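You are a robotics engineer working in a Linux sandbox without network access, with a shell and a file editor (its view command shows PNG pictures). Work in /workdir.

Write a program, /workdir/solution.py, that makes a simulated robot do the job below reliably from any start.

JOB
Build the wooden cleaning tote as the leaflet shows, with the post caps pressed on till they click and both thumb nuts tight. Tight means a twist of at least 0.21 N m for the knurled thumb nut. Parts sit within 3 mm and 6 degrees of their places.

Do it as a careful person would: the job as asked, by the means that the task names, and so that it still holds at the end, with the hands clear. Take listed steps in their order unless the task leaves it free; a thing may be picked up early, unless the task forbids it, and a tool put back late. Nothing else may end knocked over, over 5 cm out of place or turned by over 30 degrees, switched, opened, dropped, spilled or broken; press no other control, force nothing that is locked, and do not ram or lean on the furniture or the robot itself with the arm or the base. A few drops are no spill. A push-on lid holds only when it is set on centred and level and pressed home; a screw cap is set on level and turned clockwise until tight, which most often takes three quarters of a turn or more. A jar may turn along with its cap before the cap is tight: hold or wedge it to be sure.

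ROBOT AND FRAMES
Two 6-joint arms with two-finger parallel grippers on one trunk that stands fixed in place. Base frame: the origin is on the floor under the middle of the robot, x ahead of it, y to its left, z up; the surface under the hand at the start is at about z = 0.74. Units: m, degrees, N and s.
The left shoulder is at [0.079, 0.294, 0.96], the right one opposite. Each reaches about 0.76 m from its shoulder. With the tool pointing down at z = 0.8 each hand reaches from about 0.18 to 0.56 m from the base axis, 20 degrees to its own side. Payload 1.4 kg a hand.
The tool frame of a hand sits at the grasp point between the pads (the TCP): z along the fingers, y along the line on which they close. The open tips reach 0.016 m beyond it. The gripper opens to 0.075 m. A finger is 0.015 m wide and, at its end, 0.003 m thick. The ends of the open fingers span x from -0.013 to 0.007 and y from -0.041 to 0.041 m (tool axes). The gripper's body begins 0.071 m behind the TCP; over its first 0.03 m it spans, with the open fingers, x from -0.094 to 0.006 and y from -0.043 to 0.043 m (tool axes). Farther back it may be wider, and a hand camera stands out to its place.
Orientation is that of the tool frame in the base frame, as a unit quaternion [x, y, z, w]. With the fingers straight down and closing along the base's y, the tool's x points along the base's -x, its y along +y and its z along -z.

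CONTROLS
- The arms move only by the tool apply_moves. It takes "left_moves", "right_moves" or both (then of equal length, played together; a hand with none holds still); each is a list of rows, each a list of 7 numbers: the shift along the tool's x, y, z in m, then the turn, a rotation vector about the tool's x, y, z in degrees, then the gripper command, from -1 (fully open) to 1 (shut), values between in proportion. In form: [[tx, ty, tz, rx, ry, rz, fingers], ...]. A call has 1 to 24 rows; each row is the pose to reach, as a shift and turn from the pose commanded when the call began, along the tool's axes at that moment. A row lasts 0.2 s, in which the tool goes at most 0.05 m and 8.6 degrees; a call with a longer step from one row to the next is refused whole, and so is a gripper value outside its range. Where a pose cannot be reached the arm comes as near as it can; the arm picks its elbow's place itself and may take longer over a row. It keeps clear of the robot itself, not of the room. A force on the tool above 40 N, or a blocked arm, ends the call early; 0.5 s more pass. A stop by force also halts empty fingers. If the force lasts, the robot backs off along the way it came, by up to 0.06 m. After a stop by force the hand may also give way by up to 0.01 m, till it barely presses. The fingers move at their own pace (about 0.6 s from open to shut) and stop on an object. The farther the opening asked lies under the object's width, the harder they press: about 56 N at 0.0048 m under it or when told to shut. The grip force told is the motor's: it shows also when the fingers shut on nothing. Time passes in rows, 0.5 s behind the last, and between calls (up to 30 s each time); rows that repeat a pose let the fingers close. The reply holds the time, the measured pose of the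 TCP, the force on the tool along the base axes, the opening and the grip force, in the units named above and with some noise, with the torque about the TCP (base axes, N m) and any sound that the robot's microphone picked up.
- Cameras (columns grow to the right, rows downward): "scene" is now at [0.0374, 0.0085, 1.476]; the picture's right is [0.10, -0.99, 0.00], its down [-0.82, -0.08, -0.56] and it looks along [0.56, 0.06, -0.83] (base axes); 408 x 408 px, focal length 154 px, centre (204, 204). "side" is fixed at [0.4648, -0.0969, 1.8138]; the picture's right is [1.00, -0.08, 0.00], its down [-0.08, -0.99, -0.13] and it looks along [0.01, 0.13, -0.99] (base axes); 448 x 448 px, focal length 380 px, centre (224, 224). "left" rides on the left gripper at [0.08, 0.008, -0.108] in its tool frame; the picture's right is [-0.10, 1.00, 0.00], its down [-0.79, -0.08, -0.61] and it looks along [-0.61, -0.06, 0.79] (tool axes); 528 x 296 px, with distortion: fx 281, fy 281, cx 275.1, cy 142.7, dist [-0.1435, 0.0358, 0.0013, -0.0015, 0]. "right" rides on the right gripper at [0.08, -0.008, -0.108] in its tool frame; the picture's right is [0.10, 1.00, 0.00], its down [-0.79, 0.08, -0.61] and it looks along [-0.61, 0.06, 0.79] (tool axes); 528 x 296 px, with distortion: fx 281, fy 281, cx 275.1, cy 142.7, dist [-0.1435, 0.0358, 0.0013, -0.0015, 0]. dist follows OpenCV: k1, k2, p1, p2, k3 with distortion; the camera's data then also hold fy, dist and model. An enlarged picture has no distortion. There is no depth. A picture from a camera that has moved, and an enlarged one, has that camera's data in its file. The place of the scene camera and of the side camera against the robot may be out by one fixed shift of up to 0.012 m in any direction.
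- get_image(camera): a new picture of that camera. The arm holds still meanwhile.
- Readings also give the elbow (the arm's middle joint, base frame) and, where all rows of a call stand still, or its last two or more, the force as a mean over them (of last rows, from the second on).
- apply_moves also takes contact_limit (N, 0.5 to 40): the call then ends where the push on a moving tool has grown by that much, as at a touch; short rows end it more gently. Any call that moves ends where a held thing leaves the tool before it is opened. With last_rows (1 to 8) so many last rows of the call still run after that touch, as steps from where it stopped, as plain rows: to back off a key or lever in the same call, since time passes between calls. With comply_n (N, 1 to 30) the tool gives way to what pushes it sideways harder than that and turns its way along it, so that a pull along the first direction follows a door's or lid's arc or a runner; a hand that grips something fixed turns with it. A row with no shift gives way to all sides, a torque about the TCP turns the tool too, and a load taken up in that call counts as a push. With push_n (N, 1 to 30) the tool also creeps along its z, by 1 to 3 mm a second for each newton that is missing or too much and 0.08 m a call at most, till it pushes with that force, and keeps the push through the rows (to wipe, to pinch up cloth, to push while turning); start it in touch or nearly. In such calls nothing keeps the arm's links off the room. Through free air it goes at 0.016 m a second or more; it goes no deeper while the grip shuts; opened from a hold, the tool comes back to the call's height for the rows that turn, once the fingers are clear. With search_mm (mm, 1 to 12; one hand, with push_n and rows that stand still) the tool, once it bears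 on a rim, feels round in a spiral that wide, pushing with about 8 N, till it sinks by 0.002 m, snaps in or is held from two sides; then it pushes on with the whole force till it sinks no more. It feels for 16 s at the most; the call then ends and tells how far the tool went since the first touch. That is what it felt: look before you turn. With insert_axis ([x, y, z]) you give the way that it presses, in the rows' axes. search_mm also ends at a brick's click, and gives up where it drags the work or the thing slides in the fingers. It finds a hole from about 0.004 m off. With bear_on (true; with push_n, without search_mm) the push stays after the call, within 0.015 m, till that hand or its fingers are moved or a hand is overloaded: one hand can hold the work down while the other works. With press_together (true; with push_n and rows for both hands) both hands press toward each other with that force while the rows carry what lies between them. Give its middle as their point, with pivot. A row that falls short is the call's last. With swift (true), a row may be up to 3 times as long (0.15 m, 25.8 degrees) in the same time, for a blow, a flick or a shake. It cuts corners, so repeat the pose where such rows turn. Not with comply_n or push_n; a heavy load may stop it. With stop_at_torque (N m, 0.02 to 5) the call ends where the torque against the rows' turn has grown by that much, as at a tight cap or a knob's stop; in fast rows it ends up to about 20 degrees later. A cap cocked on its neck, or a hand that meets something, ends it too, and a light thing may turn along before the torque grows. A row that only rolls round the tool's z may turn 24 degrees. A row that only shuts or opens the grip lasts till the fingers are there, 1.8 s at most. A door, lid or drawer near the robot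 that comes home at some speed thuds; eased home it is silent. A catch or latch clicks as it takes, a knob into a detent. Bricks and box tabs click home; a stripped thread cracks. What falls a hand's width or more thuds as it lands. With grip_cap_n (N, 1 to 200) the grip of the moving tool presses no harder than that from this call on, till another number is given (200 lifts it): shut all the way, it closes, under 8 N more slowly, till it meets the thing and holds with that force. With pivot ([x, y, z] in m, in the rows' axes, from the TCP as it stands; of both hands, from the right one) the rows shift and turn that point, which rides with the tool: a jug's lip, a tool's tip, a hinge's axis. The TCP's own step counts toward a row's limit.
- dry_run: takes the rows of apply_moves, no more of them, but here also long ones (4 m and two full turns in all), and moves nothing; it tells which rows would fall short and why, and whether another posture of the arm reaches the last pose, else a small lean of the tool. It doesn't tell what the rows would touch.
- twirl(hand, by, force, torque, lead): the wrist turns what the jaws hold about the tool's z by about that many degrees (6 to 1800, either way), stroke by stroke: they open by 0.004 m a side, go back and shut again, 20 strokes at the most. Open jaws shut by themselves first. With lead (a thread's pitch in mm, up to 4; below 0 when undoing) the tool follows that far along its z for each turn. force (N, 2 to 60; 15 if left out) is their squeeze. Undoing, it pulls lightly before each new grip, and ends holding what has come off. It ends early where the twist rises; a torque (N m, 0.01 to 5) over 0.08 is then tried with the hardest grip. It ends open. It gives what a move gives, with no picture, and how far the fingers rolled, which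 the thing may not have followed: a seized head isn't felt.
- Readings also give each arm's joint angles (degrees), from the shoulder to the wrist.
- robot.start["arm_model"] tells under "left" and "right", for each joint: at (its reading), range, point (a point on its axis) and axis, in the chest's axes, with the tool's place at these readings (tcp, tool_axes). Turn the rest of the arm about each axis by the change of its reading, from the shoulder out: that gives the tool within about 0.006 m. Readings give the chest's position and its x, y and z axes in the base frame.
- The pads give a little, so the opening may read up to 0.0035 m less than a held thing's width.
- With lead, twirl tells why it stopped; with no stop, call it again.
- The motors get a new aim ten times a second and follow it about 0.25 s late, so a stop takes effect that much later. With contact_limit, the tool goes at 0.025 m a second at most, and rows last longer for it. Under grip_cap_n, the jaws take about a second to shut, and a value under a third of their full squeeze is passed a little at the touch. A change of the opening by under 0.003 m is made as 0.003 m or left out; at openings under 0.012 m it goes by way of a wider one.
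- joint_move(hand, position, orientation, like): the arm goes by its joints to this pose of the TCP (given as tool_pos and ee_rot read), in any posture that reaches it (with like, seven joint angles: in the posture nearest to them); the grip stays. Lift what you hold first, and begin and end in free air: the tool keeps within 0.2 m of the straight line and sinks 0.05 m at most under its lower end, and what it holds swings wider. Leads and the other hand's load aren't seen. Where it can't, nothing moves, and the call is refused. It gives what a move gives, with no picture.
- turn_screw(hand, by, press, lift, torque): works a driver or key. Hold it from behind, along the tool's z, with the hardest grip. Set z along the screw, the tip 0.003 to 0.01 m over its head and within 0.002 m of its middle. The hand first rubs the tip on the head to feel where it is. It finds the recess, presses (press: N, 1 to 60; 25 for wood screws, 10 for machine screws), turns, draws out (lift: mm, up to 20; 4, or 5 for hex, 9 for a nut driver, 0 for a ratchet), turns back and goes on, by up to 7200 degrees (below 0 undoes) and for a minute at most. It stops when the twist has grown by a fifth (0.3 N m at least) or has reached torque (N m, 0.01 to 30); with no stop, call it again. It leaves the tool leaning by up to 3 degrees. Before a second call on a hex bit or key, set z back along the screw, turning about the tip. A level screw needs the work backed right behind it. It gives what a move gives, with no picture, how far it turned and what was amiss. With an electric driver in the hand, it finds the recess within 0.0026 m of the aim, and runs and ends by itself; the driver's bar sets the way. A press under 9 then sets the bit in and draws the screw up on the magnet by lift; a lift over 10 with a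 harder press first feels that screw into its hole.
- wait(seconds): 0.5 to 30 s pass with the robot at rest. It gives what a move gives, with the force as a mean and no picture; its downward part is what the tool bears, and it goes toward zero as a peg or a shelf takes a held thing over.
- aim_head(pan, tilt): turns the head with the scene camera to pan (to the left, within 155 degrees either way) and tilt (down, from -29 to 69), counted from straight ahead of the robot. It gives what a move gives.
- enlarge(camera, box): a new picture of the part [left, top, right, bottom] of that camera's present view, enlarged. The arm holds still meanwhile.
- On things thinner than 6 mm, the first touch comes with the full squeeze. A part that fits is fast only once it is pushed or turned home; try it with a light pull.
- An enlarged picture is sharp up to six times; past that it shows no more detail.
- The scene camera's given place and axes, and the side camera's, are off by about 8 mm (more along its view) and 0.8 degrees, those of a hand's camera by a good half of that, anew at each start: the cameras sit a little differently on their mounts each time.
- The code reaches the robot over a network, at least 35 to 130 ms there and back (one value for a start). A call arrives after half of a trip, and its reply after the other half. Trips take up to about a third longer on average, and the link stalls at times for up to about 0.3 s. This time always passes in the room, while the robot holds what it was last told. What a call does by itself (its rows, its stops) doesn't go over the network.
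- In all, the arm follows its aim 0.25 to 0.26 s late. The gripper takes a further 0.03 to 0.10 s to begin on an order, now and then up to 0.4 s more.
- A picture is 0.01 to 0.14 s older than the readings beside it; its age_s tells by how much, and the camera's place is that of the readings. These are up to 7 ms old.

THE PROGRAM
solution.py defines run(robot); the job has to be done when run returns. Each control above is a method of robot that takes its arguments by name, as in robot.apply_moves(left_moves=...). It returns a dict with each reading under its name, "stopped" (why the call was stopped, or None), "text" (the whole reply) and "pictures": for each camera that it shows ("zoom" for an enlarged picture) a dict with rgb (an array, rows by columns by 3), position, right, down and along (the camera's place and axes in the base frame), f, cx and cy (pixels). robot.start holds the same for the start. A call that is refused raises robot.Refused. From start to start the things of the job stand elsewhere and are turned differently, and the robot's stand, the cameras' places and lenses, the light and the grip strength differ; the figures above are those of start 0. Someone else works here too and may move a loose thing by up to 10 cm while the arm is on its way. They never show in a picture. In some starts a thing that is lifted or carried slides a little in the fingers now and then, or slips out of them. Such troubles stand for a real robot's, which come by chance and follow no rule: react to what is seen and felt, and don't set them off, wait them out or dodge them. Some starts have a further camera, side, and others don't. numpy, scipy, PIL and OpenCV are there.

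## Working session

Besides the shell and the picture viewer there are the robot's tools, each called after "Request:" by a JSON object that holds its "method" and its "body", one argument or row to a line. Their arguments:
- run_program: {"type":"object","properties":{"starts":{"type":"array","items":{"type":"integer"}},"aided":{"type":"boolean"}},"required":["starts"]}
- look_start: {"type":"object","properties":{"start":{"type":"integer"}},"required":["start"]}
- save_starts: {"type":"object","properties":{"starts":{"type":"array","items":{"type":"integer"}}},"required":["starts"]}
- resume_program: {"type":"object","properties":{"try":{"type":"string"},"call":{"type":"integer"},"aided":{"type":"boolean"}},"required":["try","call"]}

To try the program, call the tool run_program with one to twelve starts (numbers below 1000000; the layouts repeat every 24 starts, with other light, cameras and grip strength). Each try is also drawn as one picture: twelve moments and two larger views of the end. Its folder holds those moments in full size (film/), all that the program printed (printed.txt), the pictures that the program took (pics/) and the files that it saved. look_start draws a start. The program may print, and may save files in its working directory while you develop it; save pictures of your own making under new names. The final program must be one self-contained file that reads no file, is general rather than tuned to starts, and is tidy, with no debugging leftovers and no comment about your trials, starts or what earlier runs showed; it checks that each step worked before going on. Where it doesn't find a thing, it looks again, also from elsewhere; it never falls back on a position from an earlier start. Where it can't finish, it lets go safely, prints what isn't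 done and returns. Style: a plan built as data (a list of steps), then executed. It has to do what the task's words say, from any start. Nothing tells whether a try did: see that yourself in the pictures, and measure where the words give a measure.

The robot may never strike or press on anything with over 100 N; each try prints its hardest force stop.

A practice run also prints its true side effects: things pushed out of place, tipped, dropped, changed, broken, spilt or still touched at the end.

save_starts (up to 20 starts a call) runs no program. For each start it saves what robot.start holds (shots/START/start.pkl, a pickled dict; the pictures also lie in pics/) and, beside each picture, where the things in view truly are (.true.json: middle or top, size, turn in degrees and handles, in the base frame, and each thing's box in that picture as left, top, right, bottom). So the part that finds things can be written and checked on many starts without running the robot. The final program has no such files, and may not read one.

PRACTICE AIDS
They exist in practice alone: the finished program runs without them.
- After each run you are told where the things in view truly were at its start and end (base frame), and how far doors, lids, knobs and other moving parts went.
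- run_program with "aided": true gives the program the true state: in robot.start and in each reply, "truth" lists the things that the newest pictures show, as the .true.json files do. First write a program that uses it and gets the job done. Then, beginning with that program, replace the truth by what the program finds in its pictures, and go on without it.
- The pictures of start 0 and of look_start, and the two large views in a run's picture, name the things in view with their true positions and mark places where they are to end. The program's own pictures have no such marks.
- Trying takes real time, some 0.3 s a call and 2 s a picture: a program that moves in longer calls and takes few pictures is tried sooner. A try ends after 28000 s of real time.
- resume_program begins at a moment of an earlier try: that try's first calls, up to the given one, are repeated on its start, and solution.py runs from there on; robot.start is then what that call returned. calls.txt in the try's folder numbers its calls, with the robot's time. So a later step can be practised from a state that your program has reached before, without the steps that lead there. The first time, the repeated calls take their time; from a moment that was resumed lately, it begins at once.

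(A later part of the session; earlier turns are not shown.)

```bash
cd /workdir && cat src/38_world* src/40_space*
```

```text
# ------------------------------------------------------------------- world

# A way to rest on the table: the pose, and the turn about the vertical after which it looks the same.
Rest = namedtuple("Rest", "T period")
Kind = namedtuple("Kind", "shape count colours rests")
ON_SIDE = turn("x", 90 * DEG)
KINDS = {
    "base": Kind(base_shape(), 1, ["wood"], [Rest(np.eye(4), np.pi)]),
    "leaflet": Kind(leaflet_shape(), 1, ["white"], [Rest(turn("y", 28 * DEG), 2 * np.pi)]),
    "rack": Kind(rack_shape(), 1, ["blue", "yellow", "brown"], [Rest(np.eye(4), np.pi)]),
    "bar": Kind(bar_shape(), 1, ["brown"], [Rest(shift(z=7 * MM), np.pi), Rest(shift(z=13 * MM) @ ON_SIDE, np.pi)]),
    "post": Kind(post_shape(), 4, ["wood"],
                 [Rest(shift(z=40 * MM), np.pi / 2), Rest(shift(z=12 * MM) @ ON_SIDE, np.pi)]),
    "nut": Kind(nut_shape(), 2, ["yellow"], [Rest(shift(z=7.5 * MM), 0), Rest(shift(z=14 * MM) @ ON_SIDE, np.pi)]),
    "cap": Kind(cap_shape(), 4, ["brown"], [Rest(shift(z=11 * MM), 0), Rest(shift(z=14 * MM) @ ON_SIDE, 2 * np.pi)]),
    "panel": Kind(panel_shape(), 7, ["white", "blue", "yellow"], [Rest(shift(z=2 * MM) @ ON_SIDE, np.pi)]),
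}
GOOD_SCORE, NEW_SCORE, SURE_SCORE = 0.42, 0.58, 0.72


def resting_spread(T, mm, deg):
    """The covariance of a thing that may slide and turn on the table, in its own axes."""
    axes = adjoint(pose(rot=T[:3, :3].T))
    return axes @ spread((mm, mm, 0.2), (0.2, 0.2, deg)) @ axes.T


def footprint(thing):
    return apply(thing.world(), thing.shape.corners())[:, :2]


class Thing(Frame):
    """A part or a fixture.  Its parent is the table, the rack, the base or a tool; None while it is lost."""

    def __init__(self, belief, kind, shape):
        super().__init__(belief, None, np.eye(4), spread(0, 0))
        self.kind, self.shape = kind, shape
        self.colour, self.seat = None, None
        self.rest = KINDS[kind].rests[0] if kind in KINDS else None

    def known(self):
        return self.parent is not None and (not isinstance(self.parent, Thing) or self.parent.known())


class World:
    """What stands where, and the means to find that out from pictures."""

    def __init__(self):
        self.belief = Belief()
        self.floor = Frame(self.belief, None, np.eye(4), spread(0, 0))
        self.table = Frame(self.belief, self.floor, shift(z=TABLE_Z), spread((0, 0, 3), 0))
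        self.things = [Thing(self.belief, name, kind.shape) for name, kind in KINDS.items() for _ in range(kind.count)]
        self.things.append(Thing(self.belief, "stand", STAND))
        self.things[-1].parent = self.floor
        self.base, self.rack = self.all("base")[0], self.all("rack")[0]
        self.head = self.table_edges = None
        self.vacated = []
        for panel, seat in zip(self.all("panel"), RACK_SEATS):
            panel.seat = seat
            panel.attach(self.rack, panel.seat, spread((2, 0.7, 0.3), (1.5, 0.3, 1)))

    def all(self, kind):
        return [thing for thing in self.things if thing.kind == kind]

    def children(self, parent):
        return [thing for thing in self.things if thing.parent is parent]

    def whole(self, thing):
        """The shape of a thing together with the parts that sit in it."""
        shape = Shape(thing.shape.core / MM)
        for part, T in [(thing, np.eye(4))] + [(child, child.seat) for child in self.children(thing)]:
            shape.include(part.shape, T)
        return shape

    def screens(self, picture, but=()):
        back = inverse(picture.camera.world())
        return [(t.shape, back @ t.world()) for t in self.things if t.known() and t not in but]

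    def set_down(self, thing, T, rest, mm, deg):
        """Notes that a thing rests on the table, at the place and heading of T."""
        thing.rest = rest
        T = planar(T) @ rest.T
        thing.attach(self.table, T, resting_spread(T, mm, deg if rest.period else 0.1))

    def fit(self, picture, thing, whole=False, slack=0):
        T, cov, _ = self.belief.relative(thing, picture.camera)
        if whole:
            return Fit(picture, self.whole(thing), T, cov + slack, self.screens(picture, [thing] + self.children(thing)))
        return Fit(picture, thing.shape, T, cov + slack, self.screens(picture, [thing]))

    def judge(self, fit, match, thing):
        """Whether a match is the thing: it has the colour, and a panel has not climbed in the fingers."""
        colours = KINDS[thing.kind].colours
        if isinstance(thing.parent, Tool):
            likely = thing.kind != "panel" or (inverse(fit.T) @ match.T)[2, 3] < 4.5 * MM
        else:
            likely = bool(self.children(thing)) or fit.colour(match.T, colours) in colours + [None]
        return match.score > GOOD_SCORE and match.evidence > 12 and likely

    def observe(self, picture, thing, whole=False, slacks=()):
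        """Corrects a thing from a picture: True if it is there, False if not, None if its place is hidden.

        While the fit is poor, it is tried with each of the slacks added to the thing's covariance.
        """
        best = None
        for slack in (0, *slacks):
            fit = self.fit(picture, thing, whole, slack)
            if fit.visible(fit.T, 100)[2] < 60:
                return None
            match = fit.best()
            if match and self.judge(fit, match, thing) and fit.surprise(match) < 50:
                if best is None or match.evidence > 1.12 * best.evidence:
                    best, needed = match, slack
            if best and best.score > (0.85 if isinstance(thing.parent, Tool) else SURE_SCORE):
                break
        if best:
            thing.loosen(needed)
            self.belief.update(thing, picture.camera, best)
            if thing.parent in (self.table, self.rack):
                thing.colour = fit.colour(best.T, KINDS[thing.kind].colours) or thing.colour
        return best is not None

    def track(self, picture, thing):
        """Observes a thing on the table, allowing for a nudge; it counts as lost if its place is plainly empty."""
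        length = np.ptp(footprint(thing), axis=0).max() / MM
        slacks = [resting_spread(thing.T, mm, 8 if thing.rest.period else 0) for mm in (7, max(7, length / 5))]
        seen = self.observe(picture, thing, True, slacks)
        if seen is False:
            if self.fit(picture, thing, True).share() < 0.5:
                return None
            self.vacated.append((thing.kind, thing.world()[:2, 3]))
            thing.parent = None
        return seen

    def missing(self):
        return [thing for thing in self.things if thing.parent is None and thing.kind != "leaflet"]

    def seeds(self, picture, kind, height, cell):
        """Places on the table where the picture has the colours of a kind and no known thing explains them."""
        patches = cv2.connectedComponents(picture.painted(KINDS[kind].colours))[1][::3, ::3]
        u, patches = np.argwhere(patches)[:, ::-1] * 3.0, patches[patches > 0]
        if not len(u):
            return []
        camera, rays = inverse(self.table.world()) @ picture.camera.world(), picture.rays(u)
        fall = np.minimum(rays @ camera[2, :3], -1e-3)[:, None]
        places, below = (apply(camera, rays * (z - camera[2, 3]) / fall)[:, :2] for z in (height, 0))
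        ok = self.on_table(places, -0.015) & (np.bincount(patches, self.on_table(below)) > 0.3 * np.bincount(patches))[patches]
        ok &= picture.shows(rays * -camera[2, 3] / fall, self.screens(picture), 2 * MM)
        _, index, counts = np.unique(np.floor(places[ok] / cell), axis=0, return_inverse=True, return_counts=True)
        area = (3 * camera[2, 3] / picture.f) ** 2
        return [places[ok][index.ravel() == k].mean(0) for k in np.argsort(-counts)[:40]
                if counts[k] * area > 0.15 * min(cell, 0.04) ** 2]

    def believable(self, fit, match, thing):
        """Whether a match may be a lost thing; where one was missed before, it has to be a plain one."""
        core, place = apply(match.T, fit.shape.core), (fit.picture.camera.world() @ match.T)[:2, 3]
        doubt = any(kind == thing.kind and norm(place - old) < 0.04 for kind, old in self.vacated)
        taken = any((other.distance(apply(inverse(T), core)) < 4 * MM).any() for other, T in fit.others)
        return (match.score > (SURE_SCORE if doubt and not self.children(thing) else NEW_SCORE) and not taken
                and self.on_table(place, -0.02) and self.judge(fit, match, thing)
                and (not len(core) or fit.colour(match.T, ()) is not None))

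    def find(self, picture, thing, rest):
        """Searches a whole picture for a lost thing that rests on the table in a given way."""
        size = thing.shape.ball()[1]
        cell, step = np.clip(size / 2.2, 0.016, 0.05), 15 * DEG if size > 0.06 else 30 * DEG
        period, before = 100 * DEG if thing.kind == "leaflet" else rest.period or step, thing.T
        yaws = heading(before) + np.arange(-period / 2, period / 2, step)
        shape, screens, tried = self.whole(thing), self.screens(picture), []
        for seed, yaw in itertools.product(self.seeds(picture, thing.kind, rest.T[2, 3], cell), yaws):
            self.set_down(thing, shift(*seed) @ turn("z", yaw), rest, 0.6 * cell / MM, 0.4 * step / DEG)
            fit = Fit(picture, shape, *self.belief.relative(thing, picture.camera)[:2], screens)
            twists, score = fit.search(150)
            tried += [(score, fit, twist, fit.T @ from_twist(twist)) for twist in twists[:1]]
        found, done = [], np.zeros((0, 8, 3))
        for _, fit, twist, T in sorted(tried, key=lambda t: -t[0]):
            corners = apply(T, shape.corners())
            if len(done) < 16 and (norm(done - corners).max(1) > 4 * MM).all():
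                done, match = np.vstack([done, [corners]]), fit.best([twist])
                found += [match] if match and self.believable(fit, match, thing) else []
        thing.parent, thing.T = None, before
        if found:
            match = max(found, key=lambda match: match.evidence * match.score)
            self.set_down(thing, picture.camera.world() @ match.T @ inverse(rest.T), rest, 30, 10)
            self.observe(picture, thing, True) or self.belief.update(thing, picture.camera, match)
        return bool(found)

    def find_lost(self, picture):
        for way in (0, 1):
            for name, kind in KINDS.items():
                for thing in self.all(name):
                    if thing.parent is None and way < len(kind.rests) and not self.find(picture, thing, kind.rests[way]):
                        break

    def map_table(self, picture):
        """Notes the outline of the grey table top."""
        grid = np.stack(np.meshgrid(np.arange(0.25, 0.6, 2 * MM), np.arange(-0.7, 0.7, 2 * MM), TABLE_Z), -1)[:, :, 0]
        u = picture.project(apply(inverse(picture.camera.world()), grid))
        light, hues = sample(picture.rgb, u).mean(2), sample(picture.hues(), u)
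        grey = (np.abs(hues) < (0.13, 0.06)).all(2) & (u > 0).all(2) & (u < picture.size).all(2)
        grey &= light > 0.6 * np.median(light[grey])
        _, labels, sizes, _ = cv2.connectedComponentsWithStats(cv2.morphologyEx(np.uint8(grey), cv2.MORPH_OPEN,
                                                                                np.ones((9, 9))))
        top = grid[labels == 1 + sizes[1:, cv2.CC_STAT_AREA].argmax()]
        self.table_edges = ConvexHull(top[:, :2]).equations

    def on_table(self, places, margin=0.0):
        """Whether places (x, y) lie over the table; for its nearest and farthest strip, the next seen part decides."""
        x, y = places[..., 0], places[..., 1]
        seen = np.stack([np.clip(x, 0.26 + max(margin, 0), 0.56), y, np.ones_like(y)], -1)
        return ((seen @ self.table_edges.T).max(-1) < -margin) & (x > 0.15) & (x < 0.8)


def stitch(tiles):
    """One picture out of enlarged parts of the same view."""
    f = tiles[0]["f"]
    spans = np.array([[(-t["cx"], -t["cy"]), np.subtract(t["rgb"].shape[1::-1], (t["cx"], t["cy"]))] for t in tiles])
    spans = spans * f / np.array([t["f"] for t in tiles])[:, None, None]
    corner, size = spans[:, 0].min(0), tuple((spans[:, 1].max(0) - spans[:, 0].min(0)).astype(int))
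    total, weight = np.zeros((*size[::-1], 3), np.float32), np.full((*size[::-1], 1), 1e-6, np.float32)
    for tile, span in zip(tiles, spans):
        scale = f / tile["f"]
        warp = np.c_[np.eye(2) * scale, span[0] - corner + (scale - 1) / 2]
        share = np.outer(*(np.bartlett(n) + 1e-3 for n in tile["rgb"].shape[:2])).astype(np.float32)
        share = cv2.warpAffine(share, warp, size)[..., None]
        total += share * cv2.warpAffine(tile["rgb"], warp, size, flags=cv2.INTER_CUBIC, borderMode=cv2.BORDER_REPLICATE)
        weight += share
    return {**tiles[0], "rgb": total / weight, "cx": -corner[0], "cy": -corner[1]}


# -------------------------------------------------------------- free space

def balls(radius, *points):
    return np.array([(*p, radius) for p in points], float)


FINGER_BALLS = np.vstack([
    balls(1.5, (5.5, 1.5, 14.5), (-2, 1.5, 13.5), (-8, 1.5, 7.5), (-14, 1.5, 1)),
    balls(2.5, (4.5, 2.5, 6), (-3, 2.5, 3)),
    balls(3.5, (3.5, 3.5, -3), (-7, 3.5, -5), (-18, 3.5, -7)),
    balls(5, (2, 5, -15), (-11, 5, -16), (-25, 5, -17)),
    balls(8, (0, 8, -30), (-17, 8, -30), (-34, 8, -30)),
    balls(11, (0, 11, -47), (-22, 11, -47), (-46, 11, -47), (8, 11, -60), (-18, 11, -66), (-42, 11, -66),
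          (-66, 11, -72), (-86, 11, -74))])
HAND_BALLS = np.vstack([
    balls(15, *itertools.product((-81, -56, -32, -7), (-30, 0, 30), (-86,))),
    balls(40, (-44, 0, -125), (-44, 0, -166)),
    balls(10, (12, 0, -124), (30, 0, -124), (48, 0, -123), (66, 0, -123))])
WRIST_BALLS = balls(38, (-45, 0, 74)) * MM
FOREARM_BALLS = balls(45, (0, 0, 0), (-60, 0, 70), (-60, 0, 130), (-60, 0, 190), (-60, 0, 245)) * MM


def filling(shape, T):
    """Balls that fill the box around a small part at pose T."""
    low, high = shape.bounds()
    radius = (high - low).min() / 2
    axes = [np.linspace(a + radius, b - radius, 1 + round((b - a - 2 * radius) / 0.016)) for a, b in zip(low, high)]
    centres = apply(T, np.array(list(itertools.product(*axes))))
    return np.c_[centres, np.full(len(centres), radius * 1.1)]


class Space:
    """The room that an arm has with a given opening and load, among the known things but those named."""

    FAR = 0.04

    def __init__(self, world, tool, gap, load=None, but=()):
        self.tool, self.side, self.table_z = tool, tool.side, world.table.world()[2, 3]
        self.obstacles = [(thing.shape, thing.world()) for thing in world.things
                          if thing.known() and thing is not load and thing not in but]
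        if not world.base.known():
            self.obstacles.append((UNSEEN, np.eye(4)))
        fingers = [np.c_[points, FINGER_BALLS[:, 3]] for points in finger_points(FINGER_BALLS[:, :3], gap)]
        hand = np.vstack([*fingers, HAND_BALLS, balls(21, (88, 8 * SIDES[self.side], -119))]) * MM
        carried = filling(load.shape, load.T) if load else np.zeros((0, 4))
        self.parts = ((6, np.vstack([carried, hand])), (3, WRIST_BALLS), (2, FOREARM_BALLS))
        self.radii = np.concatenate([part[:, 3] for _, part in self.parts])
        self.may_touch = (self.radii < 4 * MM) | (np.arange(len(self.radii)) < len(carried))

    def centres(self, q):
        frames = chain(self.side, q)
        return np.concatenate([apply(frames[k], part[:, :3]) for k, part in self.parts], -2)

    def room(self, q):
        """For each posture the least distance to anything (negative out of reach) and the height over the table."""
        read = self.tool.as_read(q)
        ok = ((read > JOINT_LOW - 8 * DEG) & (read < JOINT_HIGH + 2 * DEG)).all(-1)
        room, height = np.full(ok.shape, -1.0), np.zeros(ok.shape)
        centres = self.centres(q[ok])
        radii = np.broadcast_to(self.radii, centres.shape[:2])
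        heights = centres[..., 2] - radii - self.table_z
        gaps = np.where(self.may_touch & (heights > 0), self.FAR, np.minimum(heights, self.FAR))
        for shape, T, points in [(*thing, centres) for thing in self.obstacles] + [(BODY, np.eye(4), self.centres(read[ok]))]:
            corners = apply(T, shape.corners())
            near = heights + self.table_z < corners[:, 2].max() + self.FAR
            near[near] = (np.abs(points[near] - corners.mean(0)) - radii[near][:, None]
                          < np.ptp(corners, axis=0) / 2 + self.FAR).all(1)
            if near.any():
                gaps[near] = np.minimum(gaps[near], shape.distance(apply(inverse(T), points[near])) - radii[near])
        room[ok], height[ok] = gaps.min(1), heights.min(1)
        return room, height

    def reach(self, T, heights=(0,)):
        """The strain of holding the tool at poses T, each raised by each of the heights."""
        return np.max([strain(self.tool.as_read(backward(self.side, raised(T, h)))) for h in heights], 0)

    def effort(self, T, heights=(0,), wanted=0.015):
        """The same, plus a cost for having less room than wanted; infinite where the arm does not fit."""
        cost = self.reach(T, heights)
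        ok = np.isfinite(cost)
        if ok.any():
            room = self.room(backward(self.side, np.array([raised(T[ok], h) for h in heights])))[0].min(0)
            cost[ok] += np.where(room > wanted / 10, 3 * np.maximum(1 - room / wanted, 0) ** 2, np.inf)
        return cost

    def route(self, start, goal, wanted=0.03):
        """Four postures from start to goal; the way between them keeps the wanted distance wherever it can."""
        ends = np.array([start, goal])
        (end_room, end_height), end_places = self.room(ends), forward(self.side, ends)[:, :3, 3]
        least = min(wanted / 2.5, end_room.min() - 1.5 * MM)

        def costs(routes):
            t = np.linspace(0, 1, count)[:, None]
            q = routes[:, :-1, None] * (1 - t) + routes[:, 1:, None] * t
            places = forward(self.side, q)[..., :3, 3]
            steps = norm(np.diff(places, axis=2)) + 0.05 * norm(np.diff(q, axis=2))
            room, height = (value[..., 1:] for value in self.room(q))
            needed = (end_room - 3 * MM + 0.2 * norm(places[..., 1:, None, :] - end_places)).min(-1)
            lack = np.maximum(np.minimum(needed, 0.9 * wanted) - room, 0).max((1, 2))
            burden = 30 * np.maximum(1 - room / wanted, 0) ** 2 + 10 * np.maximum(1 - height / 0.11, 0) ** 2
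            burden = (steps * burden).sum((1, 2))
            blocked = ((room < least) | (height < min(0, end_height.min() - MM))).any((1, 2))
            return np.c_[steps.sum((1, 2)) + burden + 300 * lack + 1000 * blocked, burden, lack]

        best = start + np.outer(np.linspace(0, 1, 4), goal - start)
        count = int(np.clip(norm(goal - start) / (5 * DEG), 8, 22))
        lowest, burden, lack = costs(best[None])[0]
        for k, scale in enumerate((1, 0.6, 0.3, 0.6) * 6):
            if lowest < 1000 and lack < k * 0.3 * MM + 1e-6 and (burden < 0.15 or k >= 4):
                break
            routes = np.repeat(best[None], 16, 0)
            routes[:, 1:3] += RANDOM.normal((0, -6, -4, 0, 0, 0), (12, 12, 12, 12, 4, 12), (16, 2, 6)) * DEG * scale
            routes[:, 1:3] = np.clip(routes[:, 1:3], JOINT_LOW + JOINT_SPARE, JOINT_HIGH - JOINT_SPARE)
            found = costs(routes)
            if found[:, 0].min() < lowest:
                best, (lowest, burden, lack) = routes[found[:, 0].argmin()], found[found[:, 0].argmin()]
        if lowest >= 1000:
            raise Trouble("there is no free way for the arm")
        return best
```

```bash
cd /workdir && cat src/50_arm* src/60_choose*
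```

```text
# --------------------------------------------------------------------- arm

FULL_GAP = 0.075
PARKED = np.array([85, -3, 108, 75, 0, 0]) * DEG
FAST, STEADY, GENTLE = 0.15, 0.06, 0.025


class Arm:
    """Moves one arm and takes its pictures.  Poses are true ones unless they are called read or commanded."""

    def __init__(self, robot, world, side):
        self.robot, self.world, self.side = robot, world, side
        self.reply = robot.start
        self.command = self.read()
        self.opening = self.gap()
        self.parked = self.snapped = False
        self.tool = Tool(world.belief, side, backward(side, self.command))
        self.mount = inverse(self.command) @ camera_pose(robot.start["pictures"][side])
        self.camera = Camera(world.belief, self.tool, self.mount, spread((3, 3, 5.5), 0.3))

    def read(self):
        turned = Rotation.from_quat(self.reply[self.side + "_ee_rot"]).as_matrix()
        return pose(self.reply[self.side + "_tool_pos"], turned)

    def gap(self):
        return self.reply[self.side + "_finger_gap"]

    def twist(self):
        """The torque about the vertical that resists a clockwise turn."""
        return self.reply[self.side + "_torque"][2]

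    def load(self):
        return next(iter(self.world.children(self.tool)), None)

    def holds(self, width):
        return self.opening == 0 and abs(self.gap() - width) < min(4 * MM, 0.6 * width)

    def space(self, gap=None, but=()):
        return Space(self.world, self.tool, self.gap() if gap is None else gap, self.load(), but)

    def aim(self, T):
        """What is read when the tool truly is at T."""
        q = backward(self.side, T)
        if not np.isfinite(q).all():
            raise OutOfReach("a place is out of reach")
        return forward(self.side, self.tool.as_read(q))

    def note(self, reply):
        self.reply, self.parked = reply, False
        self.snapped |= any(line.startswith("heard") and ("snap" in line or "click" in line)
                            for line in reply["text"].splitlines())
        q = backward(self.side, self.read())
        if np.isfinite(q).all():
            self.tool.moved(q)

    def send(self, commands, torque=None):
        """Plays a row for each commanded pose, and more rows where a step is too long for one.

        With a torque, the rows end where the twist has grown by that much; the result tells whether they did.
        """
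        fingers = float(np.clip(1 - 2 * self.opening / FULL_GAP, -1, 1))
        options, poses = {"stop_at_torque": torque} if torque else {}, []
        for A, B in zip([self.command, *commands], commands):
            step = to_twist(inverse(A) @ B)
            count = 1 + int(max(norm(step[:3]) / 0.04, norm(step[3:]) / (7.6 * DEG)))
            poses += [between(A, B, (k + 1) / count) for k in range(count)]
        for first in range(0, len(poses), 24):
            batch = poses[first:first + 24]
            twists = [to_twist(inverse(self.command) @ T) for T in batch]
            rows = [[*map(float, v[:3]), *map(float, v[3:] / DEG), fingers] for v in twists]
            self.note(self.robot.apply_moves(**{self.side + "_moves": rows}, **options))
            stop, short = self.reply["stopped"], "out of reach" in self.reply["text"]
            self.command = self.read() if stop or short else batch[-1]
            if stop and torque and "torque" in stop:
                return True
            if stop:
                raise Trouble("the arm was " + stop)
            if short:
                raise OutOfReach("the arm is at the end of its reach")
        return False

    def follow(self, commands, speed):
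        """Leads the command through some poses, at one speed in m/s or one for each, starting and ending gently."""
        commands = [self.command, *commands]
        legs = np.array([to_twist(inverse(A) @ B) for A, B in zip(commands, commands[1:])])
        lengths = np.maximum(norm(legs[:, :3]), 0.25 * norm(legs[:, 3:])) + 1e-9
        marks = np.r_[0, np.cumsum(lengths / speed)]
        count = int(np.ceil(marks[-1] / 0.2)) + 2 * (lengths.sum() > 0.02)
        pace = np.minimum(np.minimum(np.arange(count) + 1, count - np.arange(count)), 3)
        places = np.interp(np.cumsum(pace) / pace.sum() * marks[-1], marks, np.arange(len(marks)))
        self.send([between(commands[k], commands[k + 1], t - k) for t in places for k in [min(int(t), len(legs) - 1)]])

    def keep_up(self, most):
        """Takes the push off and gives up if the hand trails its command by more than friction explains."""
        if norm(self.command[:3, 3] - self.read()[:3, 3] - 3 * MM * UP) > most:
            self.follow([self.read()], STEADY)
            raise Trouble("something holds the hand back")

    def swing(self, q):
        """Goes round all that is known to a posture, the slower the less room there is."""
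        space = self.space(max(self.gap(), self.opening))
        route = space.route(self.tool.true(self.tool.q), q)
        postures = np.linspace(route[:-1], route[1:], 11, axis=1)[:, 1:].reshape(-1, 6)
        self.command = self.read()
        self.follow(forward(self.side, self.tool.as_read(postures)), np.clip(4.5 * space.room(postures)[0], STEADY, FAST))
        self.keep_up(0.03)

    def travel(self, T):
        self.swing(self.tool.true(backward(self.side, self.aim(T))))

    def park(self):
        if not self.parked:
            self.swing(PARKED * (SIDES[self.side], 1, 1, 1, 1, 1))
            self.parked = True

    def glide(self, T, speed=STEADY):
        """Goes straight to T, by as much as the tool is away from it."""
        start = self.tool.world()
        self.command = self.read()
        self.follow([self.aim(between(start, T, share)) for share in (0.25, 0.5, 0.75, 1)], speed)

    def rise(self, height, speed=STEADY):
        """Goes straight up, as far as the arm reaches and no nearer to anything overhead."""
        poses, space = raised(self.tool.world(), np.linspace(0, height, 12)), self.space()
        room = space.room(backward(self.side, poses))[0]
        blocked = np.isinf(space.reach(poses)) | ((room < 4 * MM) & (room < np.maximum.accumulate(room) - 4 * MM))
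        with suppress(OutOfReach):
            self.glide(poses[blocked[1:].argmax() if blocked[1:].any() else -1], speed)

    def miss(self, T, points):
        """How far points that ride with the tool are from where they would be with the tool at T."""
        return apply(self.tool.world(), points) - apply(T, points)

    def settle(self, T, points, across, height, tries=6):
        """Works against sag and friction until the points are within the given distances of their places."""
        for _ in range(tries):
            miss = self.miss(T, points)
            if norm(miss[:, :2]).max() < across and np.abs(miss[:, 2]).max() < height:
                return True
            with suppress(OutOfReach):
                self.send([self.command @ from_twist(0.75 * to_twist(inverse(self.read()) @ self.aim(T)))])
            self.keep_up(0.022)
        return False

    def grip(self, opening):
        self.opening = opening
        self.send([self.command])

    def snap(self, box=None):
        if box is None:
            data = self.robot.get_image(camera=self.side)["pictures"][self.side]
        else:
            data = self.robot.enlarge(camera=self.side, box=[int(v) for v in box])["pictures"]["zoom"]
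        self.tool.moved(backward(self.side, camera_pose(data) @ inverse(self.mount)))
        return Picture(data, self.camera)

    def look(self, around=None, radius=0.0):
        """A picture with the hand masked out, enlarged around a point if one is given."""
        box = None
        if around is not None:
            lens = self.robot.start["pictures"][self.side]
            point = apply(inverse(self.camera.world()), around)
            size = np.array(lens["rgb"].shape[1::-1])
            half = size * np.clip(lens["f"] * radius / point[2] / size[1], 0.1, 0.5)
            middle = np.clip(point[:2] / point[2] * lens["f"] + (lens["cx"], lens["cy"]), half, size - half)
            box = np.r_[middle - half, middle + half]
        picture = self.snap(box)
        tips = np.vstack([FINGER_BACK[:3], FINGER_FRONT[:4]])
        roots = np.vstack([FINGER_BACK[2:], FINGER_FRONT[3:], FINGER_ROOT, [(7, 0, -13)]])
        body = np.array([(x, y, z) for x, z in ((-60, -25), (-40, -100)) for y in (-100, 100)])
        for points in finger_points(tips, self.gap()) + finger_points(roots, self.gap()) + [body]:
            picture.cover(apply(inverse(self.camera.T), points * MM))
        return picture

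    def find_fingers(self):
        """Learns where the camera sits on the hand."""
        for opening, box in ((0.008, (140, 80, 410, 230)), (0.037, (140, 80, 410, 230)), (FULL_GAP, None)):
            self.grip(opening)
            picture = self.snap(box)
            match = Fit(picture, fingers_shape(self.gap()), *self.world.belief.relative(self.tool, self.camera)[:2]).best()
            if match and match.score > 0.6:
                self.world.belief.update(self.tool, self.camera, match)


# ----------------------------------------------------------------- choices

def hold(tilt, pad, lowest):
    """The tool's pose on a part: a point (x, z) of the pads on the part's axis, the fingertips at a height."""
    T = pointing(np.zeros(3), 0, tilt * DEG) @ shift(-pad[0] * MM, 0, -pad[1] * MM)
    tips = apply(T, np.array([(7, 0, 16), (-4, 0, 15)]) * MM)
    return raised(T, lowest * MM - tips[:, 2].min())


def turns(count):
    return turn("z", np.arange(count) * 2 * np.pi / count)


def tilt_cost(holds):
    return (np.arccos(np.clip(-holds[:, 2, 2], -1, 1)) / (30 * DEG)) ** 2


class Handling:
    """How a kind of part is taken and put in.  Sizes are given in mm.

    The first `exact` holds serve for assembly, the rest for moving it about.  Entry is the height
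    over its seat at which it meets its opening, release the greatest at which it may be let go.
    """

    def __init__(self, width, opening, lift, entry, release, symmetry, two_sided, holds, exact):
        self.width, self.opening, self.lift, self.entry, self.release = np.array(
            [width, opening, lift, entry, release]) * MM
        self.turns = turns(symmetry)
        self.alike = np.concatenate([self.turns, self.turns @ turn("x", np.pi)]) if two_sided else self.turns
        self.holds, self.exact = np.array(holds), exact


TILTS = (0, 15, -15, 30, -28, 42)
# Tilts, and places along a panel from which the hand's camera still sees its lower corner.
PANEL_HOLDS = ((0, -8), (15, -16), (30, -25), (-15, 0), (-30, 0))
HANDLING = {
    "post": Handling(24, 46, 50, 87, 8, 4, True, [hold(t, (-3, 2), 12) for t in (0, 15, 30, -15)]
                     + [hold(t, (1, 9), 16) for t in (45, 60, -30, -45)], 4),
    "panel": Handling(4, 24, 85, 75, 52, 2, False,
                      [shift(x * MM) @ hold(t, (-3, 2), 13) for t, x in PANEL_HOLDS], 5),
    "cap": Handling(28, 50, 45, 7, 7, 24, False, [hold(t, (0, 9), -8) for t in TILTS], 2),
    "nut": Handling(28, 50, 45, 9.5, 8, 24, False, [hold(t, (0, 9), -3) for t in TILTS], 2),
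    "bar": Handling(26, 48, 45, 25, 8, 2, True,
                    [shift(x) @ hold(t, (0, 9), -4.5) for x in (0, -0.04, 0.04, -0.06) for t in TILTS], 3),
}
PILLAR_OPENING, RAIL_OPENING = 0.04, 0.029
STROKE_STEP, SHORTEST_STROKE = 7.5 * DEG, 6
# Turns of the tool about its pads, for parts that it cannot meet squarely; they turn along as the fingers shut.
SKEWS = np.array([shift(z=9 * MM) @ turn("x", a * DEG) @ turn("z", b * DEG) @ shift(z=-9 * MM)
                  for a in (0, -13, 13) for b in (0, -13, 13)])

# A place for a part in the frame of a fixture; ways_in are alternative lists of offsets that lead to above it.
Seat = namedtuple("Seat", "name kind colour T ways_in fixture", defaults=([[np.eye(4)]], "base"))
# A way to carry a part: its grasp (the tool in the part's frame) and the hold that this amounts to.
Carry = namedtuple("Carry", "cost arm thing grasp hold")
# A way to move a fixture: its grasp, the poses that it passes, and the loose parts in its way.
Haul = namedtuple("Haul", "cost arm grasp path blockers")


def outline(shape, T):
    """Points round the area that a shape covers, seen from above; T may be a stack of poses."""
    (x0, y0, _), (x1, y1, _) = shape.bounds()
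    corners = np.array([(x0, y0, 0), (x1, y0, 0), (x1, y1, 0), (x0, y1, 0)])
    return apply(T, np.linspace(corners, np.roll(corners, -1, 0), 8, endpoint=False).reshape(-1, 3))[..., :2]


class Ground:
    """A map of the distance to the nearest of some convex areas, and to the table's edge if that is given."""

    CORNER, CELL = np.array([0.0, -0.8]), 2 * MM

    def __init__(self, areas, table_edges=None):
        free = np.ones((800, 450), np.uint8)
        if table_edges is not None:
            places = np.stack(np.meshgrid(np.arange(450), np.arange(800)), -1) * self.CELL + self.CORNER
            free[(places @ table_edges[:, :2].T + table_edges[:, 2]).max(-1) > 0.02] = 0
        for points in areas:
            cv2.fillConvexPoly(free, cv2.convexHull(self.cells(points.reshape(-1, 2))), 0)
        self.distances = cv2.distanceTransform(free, cv2.DIST_L2, 5) * self.CELL

    def cells(self, points):
        return np.round((points - self.CORNER) / self.CELL).astype(np.int32)

    def clearance(self, points):
        """The least distance over the last but one axis of the points."""
        cells = np.clip(self.cells(points), 0, (449, 799))
        return self.distances[cells[..., 1], cells[..., 0]].min(-1)


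def grid(xs, ys, yaws):
    """Poses on the table, by place and heading."""
    x, y = np.meshgrid(xs, ys)
    return shift(x.reshape(-1, 1), y.reshape(-1, 1)) @ turn("z", np.asarray(yaws))


class Planner:
    """Chooses arms, grasps and places by the effort that they take; with some whim, the choice of grasps varies."""

    def __init__(self, world, arms):
        self.world, self.arms = world, arms
        self.reserved = []
        self.whim = 0

    def loose(self, kind=None, colour=None):
        """The known parts that are still to be put in; one whose colour has not been seen may have any."""
        return [t for t in self.world.things if t.kind in HANDLING and t.known() and t.parent is not self.world.base
                and kind in (None, t.kind) and (colour is None or t.colour in (None, colour))]

    def picks(self, arm, thing, skews=SKEWS[:1]):
        """For each hold the least effort of taking a part, and the grasp for that."""
        way, where = HANDLING[thing.kind], thing.world()
        T = where @ way.alike[:, None] @ way.holds[:, None, None] @ skews
        square = np.broadcast_to((np.abs(T[..., :1, 2, 1]) < 0.12) & (T[..., :1, 2, 2] < -0.4), T.shape[:3])
        tips = apply(T, np.vstack(finger_points(FINGER_BACK[1:2], way.opening)) * MM)[..., 2].min(-1)
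        T = raised(T, np.maximum(self.world.table.world()[2, 3] + 2.2 * MM - tips, 0))
        cost = np.full(square.shape, np.inf)
        cost[square] = arm.space(way.opening, [thing]).effort(T[square], np.array([0, 0.2, 0.5, 1]) * way.lift)
        cost = (cost + 12 * norm(skews[:, :3, :3] - np.eye(3)).sum(1)).reshape(len(T), -1)
        best = T.reshape(len(T), -1, 4, 4)[np.arange(len(T)), cost.argmin(1)]
        extra = tilt_cost(way.holds) + 15 * np.abs(way.holds[:, 0, 3]) + self.whim * RANDOM.random(len(T))
        return cost.min(1) + extra, inverse(where) @ best

    def placings(self, arm, seat, holds, part=None):
        """For each hold the least effort of putting a part in its seat, and the turn in the seat for that."""
        way = HANDLING[seat.kind]
        place, grasps = self.world.all(seat.fixture)[0].world() @ seat.T, way.turns[None] @ holds[:, None]
        space, top = Space(self.world, arm.tool, way.width + 0.016, but=[part]), way.entry + 0.025
        cost = np.maximum(space.effort(place @ grasps, np.linspace(way.release, top, 4), 0.012),
                          np.min([space.reach(place @ offsets[0] @ grasps, [top]) for offsets in seat.ways_in], 0) / 2)
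        cost += np.minimum(space.effort(place @ grasps, [8 * MM], 0.012), 1)
        return cost.min(1), way.turns[cost.argmin(1)]

    def seat_costs(self, arm, seat):
        way = HANDLING[seat.kind]
        return np.r_[self.placings(arm, seat, way.holds[:way.exact])[0], np.full(len(way.holds) - way.exact, np.inf)]

    def carry(self, seat, parts):
        """The easiest way to bring one of some parts straight to a seat."""
        found = [Carry(np.inf, None, None, None, None)]
        for arm in self.arms:
            placing = self.seat_costs(arm, seat)
            for thing in parts if np.isfinite(placing).any() else ():
                picking, grasps = self.picks(arm, thing)
                k = np.argmin(picking + placing)
                found.append(Carry(picking[k] + placing[k], arm, thing, grasps[k], HANDLING[seat.kind].holds[k]))
        return min(found, key=lambda carry: carry.cost)

    def spots(self, thing):
        """Free poses on the table for a part, by place and by twelve headings, and a cost for their lack of room."""
        others = [footprint(t) for t in self.world.things if t.known() and t is not thing and t.kind != "stand"
                  and not isinstance(t.parent, Tool)]
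        ground = Ground(others + self.reserved, self.world.table_edges)
        T = grid(np.arange(0.27, 0.59, 0.02), np.arange(-0.56, 0.57, 0.025), np.arange(12) * 30 * DEG)
        room = ground.clearance(outline(thing.shape, T))
        cost = np.where(room > 0.022, 2 * np.maximum(1 - room / 0.06, 0) ** 2, np.inf)
        some = np.isfinite(cost).any(1)
        return self.world.table.world() @ T[some] @ KINDS[thing.kind].rests[0].T, cost[some]

    def ferry(self, thing, seat=None, held=None):
        """A way to set a part upright on a free spot from which it can go to a seat, and that spot."""
        way = HANDLING[thing.kind]
        spots, spot_costs = self.spots(thing)
        onward, options = np.full(spot_costs.shape, np.inf), []
        for arm in self.arms:
            space = arm.space(way.opening, [thing])
            reach = np.array([space.reach(spots @ T, (0, way.lift)) for T in way.holds])
            later = self.seat_costs(arm, seat) if seat else np.where(np.arange(len(reach)) < way.exact, 0, np.inf)
            onward = np.minimum(onward, (reach + (later + tilt_cost(way.holds))[:, None, None]).min(0))
            if held is None:
                options += [(Carry(cost, arm, thing, grasp, T), costs) for cost, grasp, T, costs
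                            in zip(*self.picks(arm, thing, SKEWS), way.holds, reach) if np.isfinite(cost)]
            elif held is arm:
                T = inverse(thing.T)
                options.append((Carry(0, arm, thing, T, T), space.reach(spots @ T, (0, way.lift))))
        step = max(1, 12 // len(way.turns))
        onward = np.minimum(np.min([np.roll(onward, k, 1) for k in range(0, 12, step)], 0), 8)
        spot_costs = spot_costs + onward + 2 * norm(spots[..., :2, 3] - thing.world()[:2, 3])
        best = (np.inf, None, None)
        for carry, costs in sorted(options, key=lambda option: option[0].cost)[:8]:
            near = np.unravel_index(np.argsort(costs + spot_costs, None)[:60], costs.shape)
            space = Space(self.world, carry.arm.tool, way.opening, but=[thing])
            costs = carry.cost + spot_costs[near] + space.effort(spots[near] @ carry.hold, (0, way.lift / 2, way.lift))
            if costs.min() < best[0]:
                best = costs.min(), carry, spots[near][costs.argmin()]
        if best[1] is None:
            raise Trouble(f"no arm can move a {thing.kind} to a free spot")
        return best[1]._replace(cost=best[0]), best[2]

    def haul(self, fixture, goal, grasps, opening, handle=None):
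        """The easiest way to move the base or the rack along the table to a goal."""
        world, start = self.world, fixture.world()
        path = np.array([between(start, goal, share) for share in np.linspace(0, 1, 9)])
        fixed = [t for t in world.things if t.known() and t.kind in ("base", "rack", "leaflet") and t is not fixture]
        swept = outline(fixture.shape, path)
        room = Ground([footprint(t) for t in fixed]).clearance(swept)
        if room.min() < min(0.02, room[0] - 3 * MM, room[-1] - 3 * MM) or room[1:].min() <= 0:
            return Haul(np.inf, None, None, path, [])
        lane = Ground([swept[k:k + 2] for k in range(8)])
        blockers = [t for t in self.loose() if t.parent is world.table and lane.clearance(footprint(t)) < 0.018]
        found = []
        for arm in self.arms:
            space = arm.space(opening, [handle])
            cost = np.max([space.reach(T @ grasps, (0, 0.04)) for T in path[::2]], 0) + tilt_cost(grasps)
            easy = np.argsort(cost)[:12]
            cost = cost[easy] + space.effort(start @ grasps[easy], (0, 0.02, 0.04, 0.06), 0.01)
            found.append(Haul(cost.min() / 2 + 1.5 * len(blockers), arm, grasps[easy[cost.argmin()]], path, blockers))
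        return min(found, key=lambda haul: haul.cost)

    def best_haul(self, fixture, goals, costs, *how):
        """Tries the goals from the cheapest on, while a better sum may still come."""
        best = Haul(np.inf, None, None, None, [])
        for k in np.argsort(costs)[:150]:
            if costs[k] >= best.cost:
                break
            haul = self.haul(fixture, goals[k], *how)
            if haul.cost + costs[k] < best.cost:
                best = haul._replace(cost=haul.cost + costs[k])
        if best.arm is None:
            raise Trouble(f"there is no way to move the {fixture.kind}")
        return best

    def reach_costs(self, arm, kind, poses, heights):
        """The least strain of holding a part at each of some poses, in any hold that serves for assembly."""
        way, space = HANDLING[kind], arm.space()
        holds = way.holds[:way.exact]
        return np.min([space.reach(poses[:, None] @ way.turns[::1 + len(way.turns) // 20] @ T, heights).min(1) + cost
                       for T, cost in zip(holds, tilt_cost(holds))], 0)

    def work_costs(self, poses, seats):
        """How hard it is to fill the seats with the base at each of some poses."""
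        total = np.zeros(len(poses))
        for seat in reversed(seats):
            ok, way, costs = np.isfinite(total), HANDLING[seat.kind], []
            parts = np.array([t.world() for t in self.loose(seat.kind, seat.colour)]).reshape(-1, 4, 4)
            for arm in self.arms:
                away = np.isinf(self.reach_costs(arm, seat.kind, parts, (0,))).mean() if len(parts) else 0
                fetching = (np.inf if away > 0.8 else 8 * away) if seat.kind == "panel" else away
                costs.append(fetching + self.reach_costs(arm, seat.kind, poses[ok] @ seat.T, (0, way.entry + 0.03)))
            total[ok] += np.min(costs, 0)
        return total

    def base_haul(self, seats):
        """How to bring the base to where the arms can work on it; None if it stands well."""
        world, start = self.world, self.world.base.world()
        goals = world.table.world() @ grid(np.arange(0.32, 0.5, 0.015), np.arange(-0.22, 0.23, 0.02),
                                           heading(start) + np.arange(-90, 91, 15) * DEG).reshape(-1, 4, 4)
        fixed = [footprint(t) for t in world.things if t.known() and t.kind in ("rack", "leaflet")]
        room = Ground(fixed + self.reserved[:1], world.table_edges).clearance(outline(world.base.shape, goals))
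        goals, room = goals[room > 0.022], room[room > 0.022]
        costs = self.work_costs(goals, seats) + 3 * np.maximum(1 - room / 0.05, 0) ** 2
        costs += 3 * norm(goals[:, :2, 3] - start[:2, 3]) + 0.5 * np.abs(wrap(heading(goals) - heading(start)))
        grasps = np.concatenate([shift(x * MM, y * MM) @ turns(12) @ hold(tilt, (-3, 2), 124)
                                 for x, y in MIDDLES for tilt in (0, 15, 30)])
        haul = self.best_haul(world.base, goals, costs, grasps, PILLAR_OPENING)
        return haul if haul.cost + 1 < self.work_costs(start[None], seats)[0] else None

    def rack_haul(self):
        """How to move the rack by one of its panels; None if all of them are within reach."""
        rack, way = self.world.rack, HANDLING["panel"]
        panels, start = self.world.children(rack), rack.world()
        moves = grid(np.arange(-0.2, 0.06, 0.0125), np.arange(-0.08, 0.081, 0.02), np.arange(-10, 11, 10) * DEG)
        goals = (shift(*start[:3, 3]) @ moves @ pose(rot=start[:3, :3])).reshape(-1, 4, 4)
        goals = np.concatenate([start[None], goals])
        costs = np.min([np.max([self.reach_costs(arm, "panel", goals @ panel.seat, (0, way.lift + 0.01))
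                                for panel in panels], 0) for arm in self.arms], 0)
        costs[np.min([(goals @ panel.seat)[:, 0, 3] for panel in panels], 0) < 0.205] = np.inf
        if costs[0] < 2:
            return None, None
        room = Ground([], self.world.table_edges).clearance(np.clip(outline(rack.shape, goals), (0.27, -1), (0.58, 1)))
        costs = np.where(room > 0.015, costs + 12 * norm(goals[:, :2, 3] - start[:2, 3]), np.inf)
        costs += 3 * np.abs(wrap(heading(goals) - heading(start)))
        handle = min(panels, key=lambda panel: abs(panel.world()[0, 3] - 0.29))
        grasps = (handle.T @ way.turns[:, None] @ way.holds).reshape(-1, 4, 4)
        return self.best_haul(rack, goals, costs, grasps, way.opening, handle), handle

    def rack_return(self, home):
        """How to push the empty rack back to where it stood, by a pair of its rails."""
        steps = np.arange(-2, 3) * 0.0125
        moves = grid(steps, steps, np.arange(-8, 9, 8) * DEG).reshape(-1, 4, 4)
        costs = 100 * norm(moves[:, :2, 3]) + 3 * np.abs(heading(moves))
        goals = shift(*home[:3, 3]) @ moves @ pose(rot=home[:3, :3])
        grasps = np.concatenate([shift(0, y * MM) @ turns(2) @ hold(tilt, (0, 9), 15)
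                                 for y in RACK_SLOTS for tilt in TILTS[:5]])
        return self.best_haul(self.world.rack, goals, costs, grasps, RAIL_OPENING)

    def stroke(self, arm, seat, hold):
        """The longest run of clockwise turns about a nut's seat that an arm can make with a hold."""
        base, way, offsets = self.world.base, HANDLING["nut"], turns(round(2 * np.pi / STROKE_STEP))[::-1]
        T = base.world() @ seat.T @ offsets @ hold
        space = Space(self.world, arm.tool, way.opening, but=[base, arm.load(), *self.world.children(base)])
        easy, open_above = space.effort(T, (0, way.entry)) < 1.5, space.effort(T, [way.entry + 0.025]) < 3
        spans = [np.roll(easy, -k).argmin() * open_above[k] for k in range(len(T))]
        return np.roll(offsets, -np.argmax(spans), 0)[:max(spans)]

    def views(self, arm, point):
        """Tool poses from which the hand's camera sees a point, with their effort."""
        T = np.concatenate([pointing(point, np.arange(24) * 15 * DEG, tilt * DEG)
                            @ shift(distance * np.sin(angle) - 0.08, 0, 0.108 - distance * np.cos(angle))
                            for tilt in (-20, 0, 15, 30) for distance in (0.27, 0.34) for angle in (0.35, 0.55)])
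        cost = arm.space(FULL_GAP).effort(T, wanted=0.06) + 20 * np.maximum(TABLE_Z + 0.16 - T[:, 2, 3], 0)
        eyes = (T @ arm.mount)[:, :3, 3]
        cost[[STAND.hides(point[None], eye, 0.01)[0] for eye in eyes]] = np.inf
        return T[cost < 2.5], cost[cost < 2.5]
```

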